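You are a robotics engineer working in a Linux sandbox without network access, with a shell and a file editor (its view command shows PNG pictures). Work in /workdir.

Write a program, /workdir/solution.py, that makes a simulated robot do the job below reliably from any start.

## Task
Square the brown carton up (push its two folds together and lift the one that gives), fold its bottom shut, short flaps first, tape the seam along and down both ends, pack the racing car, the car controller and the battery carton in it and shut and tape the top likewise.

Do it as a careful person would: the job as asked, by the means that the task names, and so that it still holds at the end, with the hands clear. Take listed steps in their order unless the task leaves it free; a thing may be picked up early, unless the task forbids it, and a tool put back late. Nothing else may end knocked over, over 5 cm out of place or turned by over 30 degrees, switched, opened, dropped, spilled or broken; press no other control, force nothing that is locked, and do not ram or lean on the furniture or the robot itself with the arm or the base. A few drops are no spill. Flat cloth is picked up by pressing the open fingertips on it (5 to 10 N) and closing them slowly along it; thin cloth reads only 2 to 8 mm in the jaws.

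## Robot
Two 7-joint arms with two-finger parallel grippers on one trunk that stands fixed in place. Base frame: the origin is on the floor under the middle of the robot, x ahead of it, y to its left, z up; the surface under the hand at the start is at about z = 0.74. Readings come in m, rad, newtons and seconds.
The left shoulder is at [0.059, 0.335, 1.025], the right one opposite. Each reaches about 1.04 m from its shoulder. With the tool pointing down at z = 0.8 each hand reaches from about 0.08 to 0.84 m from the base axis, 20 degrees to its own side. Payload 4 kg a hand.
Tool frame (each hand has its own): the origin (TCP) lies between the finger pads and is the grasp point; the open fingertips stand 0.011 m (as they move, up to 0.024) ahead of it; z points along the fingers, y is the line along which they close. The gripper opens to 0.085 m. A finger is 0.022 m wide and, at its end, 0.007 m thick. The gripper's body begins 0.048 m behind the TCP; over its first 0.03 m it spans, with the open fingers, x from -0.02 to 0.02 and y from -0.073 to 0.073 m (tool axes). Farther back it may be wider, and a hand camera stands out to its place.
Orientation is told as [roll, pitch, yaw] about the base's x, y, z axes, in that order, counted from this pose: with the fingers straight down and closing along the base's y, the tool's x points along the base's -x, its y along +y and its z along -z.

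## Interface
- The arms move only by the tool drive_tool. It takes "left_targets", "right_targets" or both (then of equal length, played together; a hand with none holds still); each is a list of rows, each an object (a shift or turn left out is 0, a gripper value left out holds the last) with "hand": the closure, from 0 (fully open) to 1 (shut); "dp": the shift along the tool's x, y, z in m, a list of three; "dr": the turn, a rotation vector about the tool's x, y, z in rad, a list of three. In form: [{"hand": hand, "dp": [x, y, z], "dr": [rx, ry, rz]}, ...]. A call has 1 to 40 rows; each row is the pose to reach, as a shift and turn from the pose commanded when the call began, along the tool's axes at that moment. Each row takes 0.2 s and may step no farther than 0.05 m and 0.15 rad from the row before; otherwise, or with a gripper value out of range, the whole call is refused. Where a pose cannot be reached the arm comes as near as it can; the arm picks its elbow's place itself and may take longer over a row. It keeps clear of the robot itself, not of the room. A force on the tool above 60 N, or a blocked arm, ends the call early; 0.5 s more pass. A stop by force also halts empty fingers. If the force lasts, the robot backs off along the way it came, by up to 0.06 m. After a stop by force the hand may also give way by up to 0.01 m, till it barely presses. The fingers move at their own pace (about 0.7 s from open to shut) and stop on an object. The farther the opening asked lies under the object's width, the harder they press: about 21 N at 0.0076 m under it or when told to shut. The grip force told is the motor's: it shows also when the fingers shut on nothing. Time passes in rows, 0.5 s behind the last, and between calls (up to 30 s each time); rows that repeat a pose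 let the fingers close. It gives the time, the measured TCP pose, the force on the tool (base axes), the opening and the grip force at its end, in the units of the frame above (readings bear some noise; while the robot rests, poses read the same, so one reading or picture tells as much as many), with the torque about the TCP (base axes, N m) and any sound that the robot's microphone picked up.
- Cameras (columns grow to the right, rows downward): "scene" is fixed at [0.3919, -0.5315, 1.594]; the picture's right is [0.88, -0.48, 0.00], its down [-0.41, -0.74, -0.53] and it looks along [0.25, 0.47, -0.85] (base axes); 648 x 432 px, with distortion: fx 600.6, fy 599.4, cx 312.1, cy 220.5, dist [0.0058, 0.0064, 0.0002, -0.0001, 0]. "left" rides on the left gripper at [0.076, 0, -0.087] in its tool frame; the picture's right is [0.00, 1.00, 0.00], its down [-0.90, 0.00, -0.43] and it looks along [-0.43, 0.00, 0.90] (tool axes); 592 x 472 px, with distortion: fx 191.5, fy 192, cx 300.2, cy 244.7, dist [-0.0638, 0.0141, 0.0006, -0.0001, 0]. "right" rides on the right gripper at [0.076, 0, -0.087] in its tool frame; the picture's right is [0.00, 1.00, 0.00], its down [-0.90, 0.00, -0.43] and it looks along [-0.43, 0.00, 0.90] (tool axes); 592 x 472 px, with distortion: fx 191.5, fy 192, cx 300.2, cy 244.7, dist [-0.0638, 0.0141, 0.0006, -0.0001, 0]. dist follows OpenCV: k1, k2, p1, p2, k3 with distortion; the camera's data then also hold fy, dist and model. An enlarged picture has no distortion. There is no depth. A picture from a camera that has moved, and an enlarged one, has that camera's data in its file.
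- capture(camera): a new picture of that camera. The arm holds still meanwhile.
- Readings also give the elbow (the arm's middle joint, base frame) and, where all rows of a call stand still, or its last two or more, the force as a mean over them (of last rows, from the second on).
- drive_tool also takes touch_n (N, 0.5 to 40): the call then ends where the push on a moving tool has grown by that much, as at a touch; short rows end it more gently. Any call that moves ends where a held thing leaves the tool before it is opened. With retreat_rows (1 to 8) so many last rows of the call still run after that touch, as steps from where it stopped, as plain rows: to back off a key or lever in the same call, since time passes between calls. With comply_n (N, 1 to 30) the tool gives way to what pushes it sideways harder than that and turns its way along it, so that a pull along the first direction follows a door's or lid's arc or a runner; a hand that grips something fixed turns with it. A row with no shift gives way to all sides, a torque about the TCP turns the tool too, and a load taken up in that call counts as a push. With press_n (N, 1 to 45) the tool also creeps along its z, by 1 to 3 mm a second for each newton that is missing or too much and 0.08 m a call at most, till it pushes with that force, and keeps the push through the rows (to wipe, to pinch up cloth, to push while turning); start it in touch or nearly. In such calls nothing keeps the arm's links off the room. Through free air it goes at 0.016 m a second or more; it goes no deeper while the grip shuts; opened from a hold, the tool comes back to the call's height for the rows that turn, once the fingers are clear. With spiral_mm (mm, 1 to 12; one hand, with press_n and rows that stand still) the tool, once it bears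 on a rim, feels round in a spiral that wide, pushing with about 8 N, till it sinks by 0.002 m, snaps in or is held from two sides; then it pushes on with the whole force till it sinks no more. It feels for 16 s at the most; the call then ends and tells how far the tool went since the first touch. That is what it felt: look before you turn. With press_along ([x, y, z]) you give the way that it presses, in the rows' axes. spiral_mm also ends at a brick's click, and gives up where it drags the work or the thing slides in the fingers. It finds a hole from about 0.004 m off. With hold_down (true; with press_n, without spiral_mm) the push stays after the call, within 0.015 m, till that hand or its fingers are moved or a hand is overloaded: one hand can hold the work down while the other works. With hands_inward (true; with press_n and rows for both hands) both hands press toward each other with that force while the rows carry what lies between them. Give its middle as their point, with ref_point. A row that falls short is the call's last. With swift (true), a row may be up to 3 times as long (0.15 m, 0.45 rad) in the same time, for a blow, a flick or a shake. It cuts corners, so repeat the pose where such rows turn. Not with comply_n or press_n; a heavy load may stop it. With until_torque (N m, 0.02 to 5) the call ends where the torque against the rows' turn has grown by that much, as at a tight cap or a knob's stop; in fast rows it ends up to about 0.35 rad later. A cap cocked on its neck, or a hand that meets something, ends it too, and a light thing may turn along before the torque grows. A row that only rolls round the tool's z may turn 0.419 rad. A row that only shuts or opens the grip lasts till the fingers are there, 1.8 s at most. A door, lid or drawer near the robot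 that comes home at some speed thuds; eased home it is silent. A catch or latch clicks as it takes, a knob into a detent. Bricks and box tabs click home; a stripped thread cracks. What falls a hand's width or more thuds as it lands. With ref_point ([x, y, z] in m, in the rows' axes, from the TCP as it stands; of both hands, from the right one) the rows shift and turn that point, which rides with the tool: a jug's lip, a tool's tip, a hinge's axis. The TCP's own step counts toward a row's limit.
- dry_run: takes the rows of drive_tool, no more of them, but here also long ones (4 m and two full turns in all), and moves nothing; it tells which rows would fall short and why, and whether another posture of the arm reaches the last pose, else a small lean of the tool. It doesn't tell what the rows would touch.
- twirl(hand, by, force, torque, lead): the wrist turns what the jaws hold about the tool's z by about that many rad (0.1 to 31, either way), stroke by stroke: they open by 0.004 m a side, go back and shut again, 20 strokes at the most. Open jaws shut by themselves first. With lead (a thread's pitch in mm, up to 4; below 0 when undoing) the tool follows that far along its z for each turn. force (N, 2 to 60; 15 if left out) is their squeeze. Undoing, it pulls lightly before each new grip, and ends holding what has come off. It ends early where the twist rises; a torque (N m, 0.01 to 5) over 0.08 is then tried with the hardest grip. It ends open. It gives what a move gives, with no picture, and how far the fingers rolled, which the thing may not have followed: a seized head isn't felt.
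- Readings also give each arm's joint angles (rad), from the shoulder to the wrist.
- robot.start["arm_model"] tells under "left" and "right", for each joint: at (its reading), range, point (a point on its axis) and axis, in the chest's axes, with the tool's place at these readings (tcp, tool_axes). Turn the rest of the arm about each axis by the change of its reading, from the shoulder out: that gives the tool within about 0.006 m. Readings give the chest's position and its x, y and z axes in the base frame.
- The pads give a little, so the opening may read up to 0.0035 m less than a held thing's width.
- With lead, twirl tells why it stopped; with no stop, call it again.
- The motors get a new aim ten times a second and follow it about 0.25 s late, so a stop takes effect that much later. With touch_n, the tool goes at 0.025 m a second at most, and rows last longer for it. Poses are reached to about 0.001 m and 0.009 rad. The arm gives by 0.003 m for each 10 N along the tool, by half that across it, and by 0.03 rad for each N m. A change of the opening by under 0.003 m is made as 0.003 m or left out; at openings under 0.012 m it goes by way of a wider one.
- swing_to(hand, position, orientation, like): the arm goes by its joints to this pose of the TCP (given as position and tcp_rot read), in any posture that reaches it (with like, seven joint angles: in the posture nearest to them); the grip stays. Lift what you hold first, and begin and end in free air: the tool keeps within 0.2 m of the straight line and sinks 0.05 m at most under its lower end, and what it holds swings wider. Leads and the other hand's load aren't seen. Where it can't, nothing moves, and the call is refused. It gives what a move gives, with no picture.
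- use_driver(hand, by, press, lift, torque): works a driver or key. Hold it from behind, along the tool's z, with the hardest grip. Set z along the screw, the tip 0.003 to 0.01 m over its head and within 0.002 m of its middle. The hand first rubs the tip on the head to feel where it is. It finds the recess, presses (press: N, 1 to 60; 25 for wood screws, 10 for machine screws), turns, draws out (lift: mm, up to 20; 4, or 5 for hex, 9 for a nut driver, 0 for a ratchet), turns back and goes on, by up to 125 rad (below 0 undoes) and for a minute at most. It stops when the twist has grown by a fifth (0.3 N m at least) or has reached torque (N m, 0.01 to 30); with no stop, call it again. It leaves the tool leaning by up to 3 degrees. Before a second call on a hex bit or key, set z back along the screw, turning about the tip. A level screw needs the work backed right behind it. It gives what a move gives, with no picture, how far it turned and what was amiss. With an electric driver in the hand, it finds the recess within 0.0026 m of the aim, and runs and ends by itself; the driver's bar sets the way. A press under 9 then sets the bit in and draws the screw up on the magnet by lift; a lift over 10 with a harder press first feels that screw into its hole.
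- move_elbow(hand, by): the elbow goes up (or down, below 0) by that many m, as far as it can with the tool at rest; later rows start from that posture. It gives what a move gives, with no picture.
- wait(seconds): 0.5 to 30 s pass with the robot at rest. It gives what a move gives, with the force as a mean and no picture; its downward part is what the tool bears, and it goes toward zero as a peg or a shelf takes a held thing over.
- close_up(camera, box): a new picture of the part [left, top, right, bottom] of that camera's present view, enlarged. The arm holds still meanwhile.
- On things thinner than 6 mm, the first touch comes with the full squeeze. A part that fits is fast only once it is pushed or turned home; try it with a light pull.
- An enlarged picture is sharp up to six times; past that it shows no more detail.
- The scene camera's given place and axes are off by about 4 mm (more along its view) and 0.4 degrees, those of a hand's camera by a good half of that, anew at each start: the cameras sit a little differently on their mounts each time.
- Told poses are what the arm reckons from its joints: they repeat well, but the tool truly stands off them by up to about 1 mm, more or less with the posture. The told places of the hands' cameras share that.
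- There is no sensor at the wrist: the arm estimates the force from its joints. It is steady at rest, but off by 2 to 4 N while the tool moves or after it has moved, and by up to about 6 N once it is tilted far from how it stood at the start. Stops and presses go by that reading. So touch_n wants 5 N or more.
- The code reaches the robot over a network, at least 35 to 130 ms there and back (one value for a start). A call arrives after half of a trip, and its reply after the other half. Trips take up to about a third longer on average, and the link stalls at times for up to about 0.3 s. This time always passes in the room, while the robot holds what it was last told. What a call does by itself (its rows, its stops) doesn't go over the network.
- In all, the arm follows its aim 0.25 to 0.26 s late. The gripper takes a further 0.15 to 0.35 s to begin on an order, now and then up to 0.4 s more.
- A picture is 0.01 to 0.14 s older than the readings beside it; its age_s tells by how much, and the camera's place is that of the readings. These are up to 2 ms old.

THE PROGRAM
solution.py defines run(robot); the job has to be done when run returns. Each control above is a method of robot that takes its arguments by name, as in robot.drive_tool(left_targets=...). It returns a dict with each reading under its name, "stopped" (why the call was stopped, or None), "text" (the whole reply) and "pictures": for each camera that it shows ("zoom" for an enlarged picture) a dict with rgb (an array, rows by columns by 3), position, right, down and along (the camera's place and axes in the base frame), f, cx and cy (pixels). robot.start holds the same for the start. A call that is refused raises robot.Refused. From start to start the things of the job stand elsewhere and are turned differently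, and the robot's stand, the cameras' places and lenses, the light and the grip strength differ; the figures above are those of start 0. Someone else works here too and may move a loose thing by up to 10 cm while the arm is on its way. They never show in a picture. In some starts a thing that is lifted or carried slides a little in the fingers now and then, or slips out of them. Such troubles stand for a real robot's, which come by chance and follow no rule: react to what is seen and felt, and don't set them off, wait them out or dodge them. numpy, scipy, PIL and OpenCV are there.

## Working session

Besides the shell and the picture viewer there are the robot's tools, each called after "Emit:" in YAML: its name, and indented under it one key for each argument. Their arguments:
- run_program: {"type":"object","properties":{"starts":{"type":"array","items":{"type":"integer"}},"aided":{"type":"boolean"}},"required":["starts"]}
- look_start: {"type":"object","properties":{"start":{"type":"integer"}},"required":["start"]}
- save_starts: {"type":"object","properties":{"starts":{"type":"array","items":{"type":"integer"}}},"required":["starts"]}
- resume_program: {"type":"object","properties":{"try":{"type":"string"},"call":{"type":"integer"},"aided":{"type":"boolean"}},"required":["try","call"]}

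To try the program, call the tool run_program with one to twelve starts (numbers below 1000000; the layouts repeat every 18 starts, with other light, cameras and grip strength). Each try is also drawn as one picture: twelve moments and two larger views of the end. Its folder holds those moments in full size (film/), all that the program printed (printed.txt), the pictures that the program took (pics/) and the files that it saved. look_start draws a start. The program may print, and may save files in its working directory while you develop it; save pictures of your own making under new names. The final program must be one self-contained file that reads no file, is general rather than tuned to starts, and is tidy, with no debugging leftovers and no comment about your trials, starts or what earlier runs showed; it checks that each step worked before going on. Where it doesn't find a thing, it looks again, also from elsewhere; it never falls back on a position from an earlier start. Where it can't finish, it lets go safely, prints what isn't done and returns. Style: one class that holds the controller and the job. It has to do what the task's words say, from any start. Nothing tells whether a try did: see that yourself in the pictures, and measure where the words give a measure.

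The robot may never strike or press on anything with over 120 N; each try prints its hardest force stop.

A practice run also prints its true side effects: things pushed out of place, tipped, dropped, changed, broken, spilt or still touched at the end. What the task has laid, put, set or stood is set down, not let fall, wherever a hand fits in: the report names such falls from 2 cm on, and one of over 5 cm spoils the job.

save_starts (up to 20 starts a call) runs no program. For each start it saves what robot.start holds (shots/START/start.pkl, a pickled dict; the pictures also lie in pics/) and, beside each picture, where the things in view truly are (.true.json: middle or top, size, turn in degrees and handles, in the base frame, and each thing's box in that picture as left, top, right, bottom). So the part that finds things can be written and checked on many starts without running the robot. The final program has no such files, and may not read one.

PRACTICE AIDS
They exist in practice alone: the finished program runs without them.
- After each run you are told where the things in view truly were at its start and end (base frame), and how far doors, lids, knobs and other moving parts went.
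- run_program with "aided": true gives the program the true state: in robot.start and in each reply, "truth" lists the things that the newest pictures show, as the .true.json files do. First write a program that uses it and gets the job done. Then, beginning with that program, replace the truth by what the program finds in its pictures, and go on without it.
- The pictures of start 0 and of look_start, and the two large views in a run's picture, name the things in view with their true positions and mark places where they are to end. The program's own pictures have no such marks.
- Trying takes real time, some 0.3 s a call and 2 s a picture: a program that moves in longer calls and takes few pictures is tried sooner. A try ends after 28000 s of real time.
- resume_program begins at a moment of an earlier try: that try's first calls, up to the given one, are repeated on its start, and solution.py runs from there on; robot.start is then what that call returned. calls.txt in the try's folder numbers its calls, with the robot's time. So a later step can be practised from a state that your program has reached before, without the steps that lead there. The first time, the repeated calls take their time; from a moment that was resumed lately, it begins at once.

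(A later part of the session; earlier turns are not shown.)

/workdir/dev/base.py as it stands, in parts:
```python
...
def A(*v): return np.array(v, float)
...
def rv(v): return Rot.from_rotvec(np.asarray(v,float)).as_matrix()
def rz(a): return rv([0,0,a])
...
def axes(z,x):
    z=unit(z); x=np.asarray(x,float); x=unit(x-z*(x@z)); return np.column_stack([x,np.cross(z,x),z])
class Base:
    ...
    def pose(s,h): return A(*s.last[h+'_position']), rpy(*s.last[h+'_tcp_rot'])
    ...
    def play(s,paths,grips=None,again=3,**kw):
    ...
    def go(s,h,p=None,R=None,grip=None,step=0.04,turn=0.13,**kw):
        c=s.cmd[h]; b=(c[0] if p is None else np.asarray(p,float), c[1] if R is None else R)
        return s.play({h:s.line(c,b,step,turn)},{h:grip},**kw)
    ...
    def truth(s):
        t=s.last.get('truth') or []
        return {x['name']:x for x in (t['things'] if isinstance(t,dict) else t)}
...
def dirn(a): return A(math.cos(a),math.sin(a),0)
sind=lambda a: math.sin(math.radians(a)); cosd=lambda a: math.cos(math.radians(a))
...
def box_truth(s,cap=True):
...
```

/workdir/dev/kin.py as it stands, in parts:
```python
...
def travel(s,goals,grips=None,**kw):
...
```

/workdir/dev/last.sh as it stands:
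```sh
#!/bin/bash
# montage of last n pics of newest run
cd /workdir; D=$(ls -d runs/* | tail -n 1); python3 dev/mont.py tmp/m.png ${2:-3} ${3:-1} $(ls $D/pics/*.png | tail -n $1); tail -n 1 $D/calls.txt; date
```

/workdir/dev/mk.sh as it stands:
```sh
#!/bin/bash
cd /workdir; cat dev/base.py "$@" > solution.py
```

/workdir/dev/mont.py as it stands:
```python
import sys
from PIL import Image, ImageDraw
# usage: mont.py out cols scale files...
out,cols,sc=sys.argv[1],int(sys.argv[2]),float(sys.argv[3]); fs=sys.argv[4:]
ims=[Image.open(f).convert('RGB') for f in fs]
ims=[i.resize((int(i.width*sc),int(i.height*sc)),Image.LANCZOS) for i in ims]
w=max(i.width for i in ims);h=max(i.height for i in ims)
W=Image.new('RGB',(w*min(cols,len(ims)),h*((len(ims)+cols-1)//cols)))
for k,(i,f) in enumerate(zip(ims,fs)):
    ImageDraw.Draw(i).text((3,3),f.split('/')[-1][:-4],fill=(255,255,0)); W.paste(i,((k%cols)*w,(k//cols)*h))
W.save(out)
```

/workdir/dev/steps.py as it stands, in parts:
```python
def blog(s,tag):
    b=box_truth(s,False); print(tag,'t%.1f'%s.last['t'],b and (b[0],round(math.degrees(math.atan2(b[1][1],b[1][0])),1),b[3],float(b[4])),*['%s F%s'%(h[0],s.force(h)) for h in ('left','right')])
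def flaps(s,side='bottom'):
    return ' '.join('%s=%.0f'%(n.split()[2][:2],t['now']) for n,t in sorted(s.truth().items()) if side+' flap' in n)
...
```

```bash
cd /workdir; cat >> dev/steps.py <<'E'
GRIP=A(-0.038,-0.0175,0); ROLLER=A(0.1415,-0.05,0.0); GT=np.diag([1.0,-1.0,-1.0])
def inhand(s):
    g=s.truth().get('red tape gun')
    if not g: return None
    p,R=s.pose('right'); c=R.T@(A(*g['centre'])-p); d=R.T@(A(*g['handles'][0])-A(*g['centre']))
    return np.round(c*1000,0),round(math.degrees(math.atan2(-d[2],-d[0])),1)
def take_gun(s,c,a):
    G0=rz(a); heel=A(0.1415,-0.062,-0.029)
    def at(hp,G): return hp+G@(GRIP-heel),G@GT
    h0=c+G0@heel; p,R=at(h0,G0)
    travel(s,{'right':(p+0.12*Z,R)},{'right':0.3}); s.go('right',p); s.play({'right':[s.cmd['right']]},{'right':1}); print('grip',s.last['right_grip_width'],s.last['right_grip_force'])
    h1=A(0.63,-0.53,0.74); a1=math.radians(10)
    s.play({'right':[at(h0+(h1-h0)*k/20+0.0005*Z,rz(a+(a1-a)*k/20)@rv(X*math.radians(np.interp(k,[0,6,20],[0,8,62])))) for k in range(1,21)]})
    s.go('right',s.cmd['right'][0]+0.1*Z,step=0.02)
    r=s.r.capture(camera='right'); s.last=dict(s.last,truth=r['truth']); print('inhand',inhand(s))
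def gun_at(P,al,d):
    T=-d; u=-(cosd(al)*T+sind(al)*Z); v=-sind(al)*T+cosd(al)*Z; G=np.column_stack([u,v,np.cross(u,v)])
    return P+G@(GRIP-ROLLER),G@GT
def hold_pose(C,d,sa,h,lean=20,la=0):
    R=axes(-cosd(lean)*Z+sind(lean)*d,-d)
    return C+sa*d+la*np.cross(Z,d)+(0.054+h)*Z-0.011*R[:,2]-0.011*R[:,0],R
def hold_flaps(s,a1):
    C,d,e,ax,th=box_truth(s); d=d*np.sign(d[0]); a0=math.atan2(d[1],d[0])
    travel(s,{'left':hold_pose(C,d,-0.06,0.11)},{'left':0}); s.go('left',*hold_pose(C,d,-0.06,0.06)); s.go('left',*hold_pose(C,d,-0.06,-0.007),step=0.012); blog(s,'held '+flaps(s))
    s.play({'left':[hold_pose(C,dirn(a0+(a1-a0)*k/6),-0.06,-0.007) for k in range(1,7)]}); box_truth(s); blog(s,'turned '+flaps(s))
E
cat > dev/e8.py <<'E'
def run(robot):
    s=Base(robot)
    take_gun(s,A(0.591,-0.563,0.769),math.radians(28))
    hold_flaps(s,math.radians(15))
    C,d,e,ax,th=box_truth(s,False); d=d*np.sign(d[0]); l=np.cross(Z,d); top=C+0.054*Z
    P=top+0.1355*d-0.05*Z
    travel(s,{'right':gun_at(P+0.04*d-0.2*l+0.02*Z,80,d)}); s.go('right',*gun_at(P+0.03*d,90,d)); 
    r=s.r.capture(camera='right'); s.last=dict(s.last,truth=r['truth']); print('inhand',inhand(s),s.last['right_joint angles'],(s.pose('right')[0]-s.cmd['right'][0])*1000)
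    s.go('right',*gun_at(P,90,d),step=0.01); blog(s,'touch')
    s.go('right',*gun_at(P-0.007*d,90,d),step=0.005); blog(s,'press'); robot.capture(camera='right')
    s.go('right',*gun_at(P-0.007*d+0.045*Z,90,d),step=0.008); blog(s,'up'); robot.capture(camera='right')
    K=top+0.1235*d
    s.play({'right':[gun_at(K+(0.012-np.interp(f,[0,90],[0.007,0.003]))*(cosd(f)*d+sind(f)*Z),90,d) for f in (0,30,60,90)]+[gun_at(K+0.009*Z-0.01*k*d,90,d) for k in range(1,10)]}); blog(s,'top '+flaps(s))
    robot.capture(camera='right'); robot.capture(camera='left'); robot.capture(camera='scene')
E
dev/mk.sh dev/kin.py dev/steps.py dev/e8.py
```

```text
(no output)
```

Emit:
resume_program:
  try: "030_start13"
  call: 95
  aided: true

```text
start 13: the program ran to its end; ended at 203 s after 24 calls; force stops 0; side effects: parcel back bottom is still touched; parcel front bottom is still touched; parcel gun is still touched; picture: runs/031_start13/film.png
truly, at the start (base frame, m): brown carton middle [0.652, -0.14, 0.742], turned -82.0 degrees; racing car middle [0.596, 0.073, 0.758], turned 126.0 degrees; brown carton inside top [0.608, -0.146, 0.828], turned -82.0 degrees; car controller middle [0.718, 0.102, 0.756], turned 115.0 degrees; battery carton middle [0.861, 0.111, 0.766], turned 143.0 degrees; brown carton back bottom flap middle [0.584, -0.321, 0.752], turned to 0.0 degrees (shut 90.0, open 0.0); brown carton front bottom flap middle [0.559, -0.153, 0.742], turned to 0.0 degrees (shut 90.0, open 0.0); brown carton left bottom flap middle [0.558, -0.118, 0.749], turned to 0.0 degrees (shut 90.0, open 0.0); brown carton right bottom flap middle [0.593, -0.356, 0.745], turned to -0.0 degrees (shut 90.0, open 0.0); brown carton back wall middle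 [0.677, -0.308, 0.752], turned to 178.0 degrees (shut 90.0, open 0.0); brown carton left wall middle [0.647, -0.105, 0.749], turned to 2.0 degrees (shut 90.0, open 0.0); brown carton right wall middle [0.682, -0.343, 0.745], turned to 2.0 degrees (shut 90.0, open 0.0); spoiler middle [0.665, 0.255, 0.771], turned -90.0 degrees; lamp bar middle [0.62, 0.328, 0.76], turned -90.0 degrees; brown carton back top flap middle [0.77, -0.294, 0.752], turned to 0.0 degrees (shut 90.0, open 0.0); brown carton left top flap middle [0.736, -0.092, 0.749], turned to 0.0 degrees (shut 90.0, open 0.0)
truly, at the end (base frame, m): brown carton middle [0.477, -0.084, 0.876], turned -175.0 degrees; racing car middle [0.597, 0.111, 0.758], turned 139.0 degrees; brown carton inside top [0.485, -0.171, 0.921], turned -175.0 degrees; battery carton middle [0.861, 0.111, 0.766], turned 143.0 degrees; brown carton right bottom flap middle [0.41, -0.175, 0.923], turned to 90.0 degrees (shut 90.0, open 0.0); brown carton front bottom flap middle [0.481, -0.127, 0.927], turned to 90.3 degrees (shut 90.0, open 0.0); brown carton back bottom flap middle [0.495, -0.214, 0.931], turned to 85.3 degrees (shut 90.0, open 0.0); red tape gun middle [0.587, -0.156, 1.091], turned 26.0 degrees; brown carton right wall middle [0.367, -0.181, 0.876], turned to 92.1 degrees (shut 90.0, open 0.0); brown carton back wall middle [0.499, -0.256, 0.876], turned to 87.9 degrees (shut 90.0, open 0.0); brown carton right top flap middle [0.367, -0.181, 0.786], turned to -0.0 degrees (shut 90.0, open 0.0); brown carton back top flap middle [0.499, -0.253, 0.783], turned to 4.0 degrees (shut 90.0, open 0.0)
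truly, parts that move: brown carton back bottom flap turns from 90 (shut) to 0 (open) degrees: 0 at the start, -0.2 to 85.3 on the way, 85.3 at the end; brown carton front bottom flap turns from 90 (shut) to 0 (open) degrees: 0 at the start, -0.3 to 90.3 on the way, 90.3 at the end; brown carton left bottom flap turns from 90 (shut) to 0 (open) degrees: 0 at the start, 0 to 90.7 on the way, 90 at the end; brown carton right bottom flap turns from 90 (shut) to 0 (open) degrees: -0 at the start, -0 to 90.7 on the way, 90 at the end; brown carton back wall turns from 90 (shut) to 0 (open) degrees: 178 at the start, 87.9 to 178 on the way, 87.9 at the end; brown carton left wall turns from 90 (shut) to 0 (open) degrees: 2 at the start, 2 to 92.1 on the way, 92.1 at the end; brown carton right wall turns from 90 (shut) to 0 (open) degrees: 2 at the start, 2 to 92.1 on the way, 92.1 at the end; brown carton back top flap turns from 90 (shut) to 0 (open) degrees: 0 at the start, -2.3 to 4 on the way, 4 at the end
grip 0.022 23.0
inhand (array([ 37., -17.,   1.]), 1.5)
held ba=83 fr=84 le=89 ri=89 t189.0 (array([ 0.4906, -0.164 ,  0.876 ]), 4.9, array([0., 0., 1.]), 89.9) l F[ 1.3 -0.8 12.4] r F[-0.8  1.8 -5.1]
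turned ba=84 fr=88 le=90 ri=90 t190.8 (array([ 0.4884, -0.17  ,  0.876 ]), 4.8, array([0., 0., 1.]), 91.9) l F[ 1.2  2.1 11.8] r F[-2.3  2.5 -4.4]
inhand (array([ 38., -17.,   1.]), 1.5) [-0.421, 1.241, -0.675, 0.859, -0.895, 1.553, -1.215] [0.323 0.662 0.4  ]
touch t197.0 (array([ 0.4883, -0.17  ,  0.876 ]), 4.8, array([0., 0., 1.]), 91.9) l F[ 1.3  1.7 11.6] r F[ 0.1  2.6 -3.8]
press t198.0 (array([ 0.4883, -0.17  ,  0.876 ]), 4.8, array([0., 0., 1.]), 91.9) l F[ 0.9  1.9 11.8] r F[ 3.7  2.4 -3.5]
up t199.8 (array([ 0.4883, -0.17  ,  0.876 ]), 4.8, array([0., 0., 1.]), 92.0) l F[ 0.8  1.6 11.6] r F[ 3.9  3.7 -5.6]
top ba=85 fr=90 le=90 ri=90 t203.1 (array([ 0.4882, -0.1703,  0.876 ]), 5.0, array([0., 0., 1.]), 92.1) l F[ 1.5  0.9 10.1] r F[1.2 2.2 8.1]
```

```bash
cd /workdir
ls runs/031_start13/pics | grep png | tail -6; dev/last.sh 5 3 0.9
```

```text
146_right.png
149_right.png
151_right.png
154_right.png
155_left.png
156_scene.png
119 203.4 s capture
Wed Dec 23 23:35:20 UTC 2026
```

View /workdir/tmp/m.png

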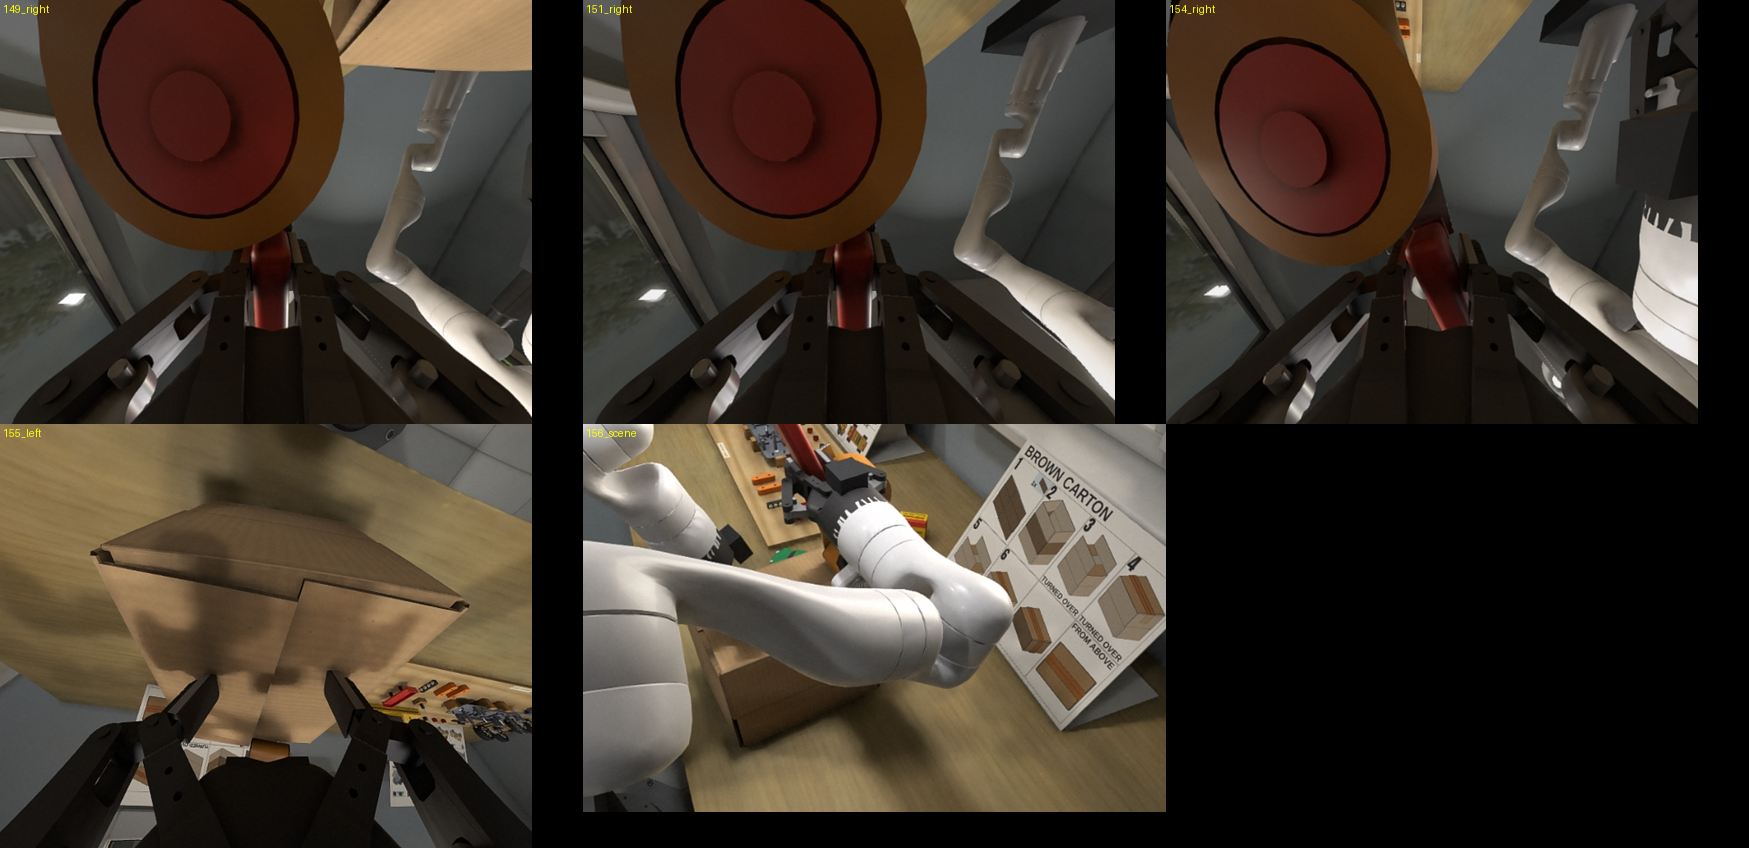

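```bash
cd /workdir; ls dev runs; cat dev/base.py
```

```text
dev:
base.py
e1.py
e2.py
e3.py
e4.py
e5.py
e6.py
e7.py
e8.py
kin.py
ko.py
last.sh
mk.sh
mont.py
steps.py
util.py

runs:
002_start0
003_start0
004_start9
005_start9
006_start13
007_start13
008_start13
009_start13
010_start13
011_start13
012_start13
013_start13
014_start13
015_start13
016_start13
017_start13
018_start13
019_start13
020_start13
021_start13
022_start13
023_start13
024_start13
025_start13
026_start13
027_start13
028_start13
029_start13
030_start13
031_start13
import numpy as np, cv2, math, re
from scipy.spatial.transform import Rotation as Rot, Slerp
np.set_printoptions(precision=4, suppress=True, linewidth=160)
R0 = np.diag([-1.0, 1.0, -1.0])
def A(*v): return np.array(v, float)
def unit(v): v=np.asarray(v,float); return v/np.linalg.norm(v)
def rv(v): return Rot.from_rotvec(np.asarray(v,float)).as_matrix()
def rz(a): return rv([0,0,a])
def rpy(r,p,y): return Rot.from_euler('xyz',[r,p,y]).as_matrix()@R0
def axes(z,x):
    z=unit(z); x=np.asarray(x,float); x=unit(x-z*(x@z)); return np.column_stack([x,np.cross(z,x),z])
class Base:
    def __init__(s, robot):
        s.r=robot; s.last=robot.start; s.cmd={}; s.grip={}
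        for h in ('left','right'): s.sync(h)
    def pose(s,h): return A(*s.last[h+'_position']), rpy(*s.last[h+'_tcp_rot'])
    def sync(s,h): s.cmd[h]=s.pose(h)
    def force(s,h): return A(*s.last[h+'_wrist_force'])
    def rows(s,h,poses,grips):
        p0,Rc=s.cmd[h]; out=[]
        for (p,R),g in zip(poses,grips):
            row={'dp':(Rc.T@(p-p0)).tolist(),'dr':Rot.from_matrix(Rc.T@R).as_rotvec().tolist()}
            if g is not None: row['hand']=float(g)
            out.append(row)
        return out
    def play(s,paths,grips=None,again=3,**kw):
        grips=grips or {}
        n=max(len(v) for v in paths.values())
        paths={h:list(v)+[v[-1]]*(n-len(v)) for h,v in paths.items()}
        G={h:(grips.get(h) if isinstance(grips.get(h),list) else [grips.get(h)]*n) for h in paths}
        P={h:[] for h in paths}; GG={h:[] for h in paths}; prev={h:s.cmd[h] for h in paths}
        for i in range(n):
            m=max(len(s.line(prev[h],paths[h][i],0.045,0.14)) for h in paths)
            for h in paths:
                P[h]+=s.line(prev[h],paths[h][i],n=m); GG[h]+=[G[h][i]]*m; prev[h]=paths[h][i]
        n=len(next(iter(P.values())))
        for i in range(0,n,40):
            a={h+'_targets':s.rows(h,v[i:i+40],GG[h][i:i+40]) for h,v in P.items()}
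            s.last=s.r.drive_tool(**a,**kw); s.note()
            for h,v in P.items(): s.cmd[h]=v[i:i+40][-1]
            if s.last['stopped'] or 'out of reach' in s.last['text']:
                for h in P: s.sync(h)
                if 'out of reach' in s.last['text'] and getattr(s,'strict',1):
                    print(s.last['left_joint angles'],s.last['right_joint angles']); raise SystemExit('short')
                if again and 'held thing left' in str(s.last['stopped']):
                    k=i+int(re.search(r'row (\d+)',s.last['stopped']).group(1))-1
                    return s.play({h:v[k:] for h,v in P.items()},{h:GG[h][k:] for h in P},again-1,**kw)
                break
        return s.last
    def note(s):
        x=[l for l in s.last['text'].split('\n') if not l.startswith(('left_','right_','chest','t:','truth'))and 'joints allow' not in l and 'stops so far' not in l]
        if x: print('NOTE t%.1f'%s.last['t'],[l[:130] for l in x])
    def line(s,a,b,step=0.04,turn=0.13,n=None):
        d=Rot.from_matrix(a[1].T@b[1]).as_rotvec()
        n=n or max(1,math.ceil(np.linalg.norm(b[0]-a[0])/step),math.ceil(np.linalg.norm(d)/turn))
        return [(a[0]+(b[0]-a[0])*k/n,a[1]@rv(d*k/n)) for k in range(1,n+1)]
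    def go(s,h,p=None,R=None,grip=None,step=0.04,turn=0.13,**kw):
        c=s.cmd[h]; b=(c[0] if p is None else np.asarray(p,float), c[1] if R is None else R)
        return s.play({h:s.line(c,b,step,turn)},{h:grip},**kw)
    def go2(s,L,Rr,grips=None,step=0.04,turn=0.13,**kw):
        t={'left':L,'right':Rr}
        t={h:(s.cmd[h][0] if v[0] is None else np.asarray(v[0],float), s.cmd[h][1] if v[1] is None else v[1]) for h,v in t.items()}
        n=max(len(s.line(s.cmd[h],t[h],step,turn)) for h in t)
        return s.play({h:s.line(s.cmd[h],t[h],n=n) for h in t},grips,**kw)
    def show(s,tag=''):
        for h in ('left','right'):
            p,R=s.pose(h)
            print(tag,h[0],'t%.1f'%s.last['t'],p,'err',(p-s.cmd[h][0])*1000,'rot',A(*s.last[h+'_tcp_rot']),'F',s.force(h),'M',A(*s.last[h+'_moment']),'w',s.last[h+'_grip_width'],s.last[h+'_grip_force'])
    def truth(s):
        t=s.last.get('truth') or []
        return {x['name']:x for x in (t['things'] if isinstance(t,dict) else t)}
    def carton(s,tag=''):
        T=s.truth(); print(tag,'t%.1f'%s.last['t'],' '.join('%s=%.0f'%(''.join(w[:2] for w in n.split()[2:4]),t['now']) for n,t in sorted(T.items()) if 'now' in t), T.get('brown carton inside',{}).get('top'),T.get('brown carton inside',{}).get('yaw'),T.get('brown carton',{}).get('centre'))
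    def look_pose(s,eye,target,xhint):
        al=unit(np.asarray(target)-eye); C=axes(al,xhint)
        Ct=axes([-0.4304,0,0.9027],[1,0,0]); R=C@Ct.T
        return np.asarray(eye)-R@A(0.076,0,-0.087),R
def project(pic,P):
    d=np.atleast_2d(P)-pic['position']; z=d@pic['along']; x=d@pic['right']/z; y=d@pic['down']/z
    k1,k2,p1,p2,k3=pic.get('dist',np.zeros(5)) if pic.get('dist') is not None else np.zeros(5)
    r2=x*x+y*y; f=1+k1*r2+k2*r2**2+k3*r2**3
    xd=x*f+2*p1*x*y+p2*(r2+2*x*x); yd=y*f+p1*(r2+2*y*y)+2*p2*x*y
    return np.column_stack([pic['f']*xd+pic['cx'],(pic.get('fy') or pic['f'])*yd+pic['cy']])
def zoom_at(s,cam,P,half):
    pic=s.r.capture(camera=cam)['pictures'][cam]
    u,v=project(pic,P)[0]; H,W=pic['rgb'].shape[:2]; hv=half*H/W
    u=np.clip(u,half,W-half); v=np.clip(v,hv,H-hv)
    return s.r.close_up(camera=cam,box=[int(u-half),int(v-hv),int(u+half),int(v+hv)])['pictures']['zoom']
Z=A(0,0,1); X=A(1,0,0); Y=A(0,1,0)
def tip_len(g): return 0.0242-0.057*(1-math.sqrt(1-((g/2-0.0045)/0.057)**2))
def closure(g): return float(np.clip(1-g/0.0853,0,1))
def dirn(a): return A(math.cos(a),math.sin(a),0)
sind=lambda a: math.sin(math.radians(a)); cosd=lambda a: math.cos(math.radians(a))
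def flat_pose(T):
    t=T['brown carton back wall']; ax=A(*t['axis']); d=unit(A(ax[1],-ax[0],0))
    return A(*t['pivot'])*A(1,1,0)+0.205*d, math.atan2(d[1],d[0])
def wall_angle(s):
    for n,t in s.truth().items():
        if 'wall' in n: return 180-t['now'] if 'back' in n else t['now']
def brief(s,tag):
    print(tag,'t%.1f'%s.last['t'],'wall',wall_angle(s),*['%s e%s F%s'%(h[0],np.round((s.pose(h)[0]-s.cmd[h][0])*1000,0),s.force(h)) for h in ('left','right')])
def box_truth(s,cap=True):
    if cap:
        r=s.r.capture(camera='scene'); s.last=dict(s.last,truth=r['truth'])
    T=s.truth(); out=[]
    for k in ('back','left','right'):
        t=T.get('brown carton %s wall'%k)
        if not t: continue
        a=unit(t['axis']); P=A(*t['pivot']); v=A(*t['centre'])-P; L=0.12 if k=='back' else 0.085
        v=rv(-a*0.00175/L*-1)@unit(v-a*(v@a)); th=180-t['now'] if k=='back' else t['now']
        if k=='back': d=v; e=np.cross(d,a); u=-cosd(th)*d+sind(th)*e; C=P+0.12*d-0.085*u
        else:
            u=v if k=='right' else -v; w=np.cross(a,u); d=-cosd(th)*u+sind(th)*w; e=sind(th)*u+cosd(th)*w
            C=P+0.12*d+0.085*u if k=='right' else P-0.12*d-0.085*u
        out.append(np.r_[C,d,e,a,th])
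    if not out: return None
    m=np.mean(out,0); return m[:3],unit(m[3:6]),unit(m[6:9]),unit(m[9:12]),round(m[12],1)
def carry(s,C,moves,force=10):
    rows={}
    for h in ('left','right'):
        R=s.cmd[h][1]
        rows[h+'_targets']=[{'dp':(R.T@dp).tolist(),'dr':(R.T@w).tolist()} for dp,w in moves]
    pr,Rr=s.cmd['right']
    s.last=s.r.drive_tool(**rows,press_n=force,hands_inward=True,ref_point=(Rr.T@(C-pr)).tolist()); s.note()
    for h in ('left','right'): s.sync(h)
```

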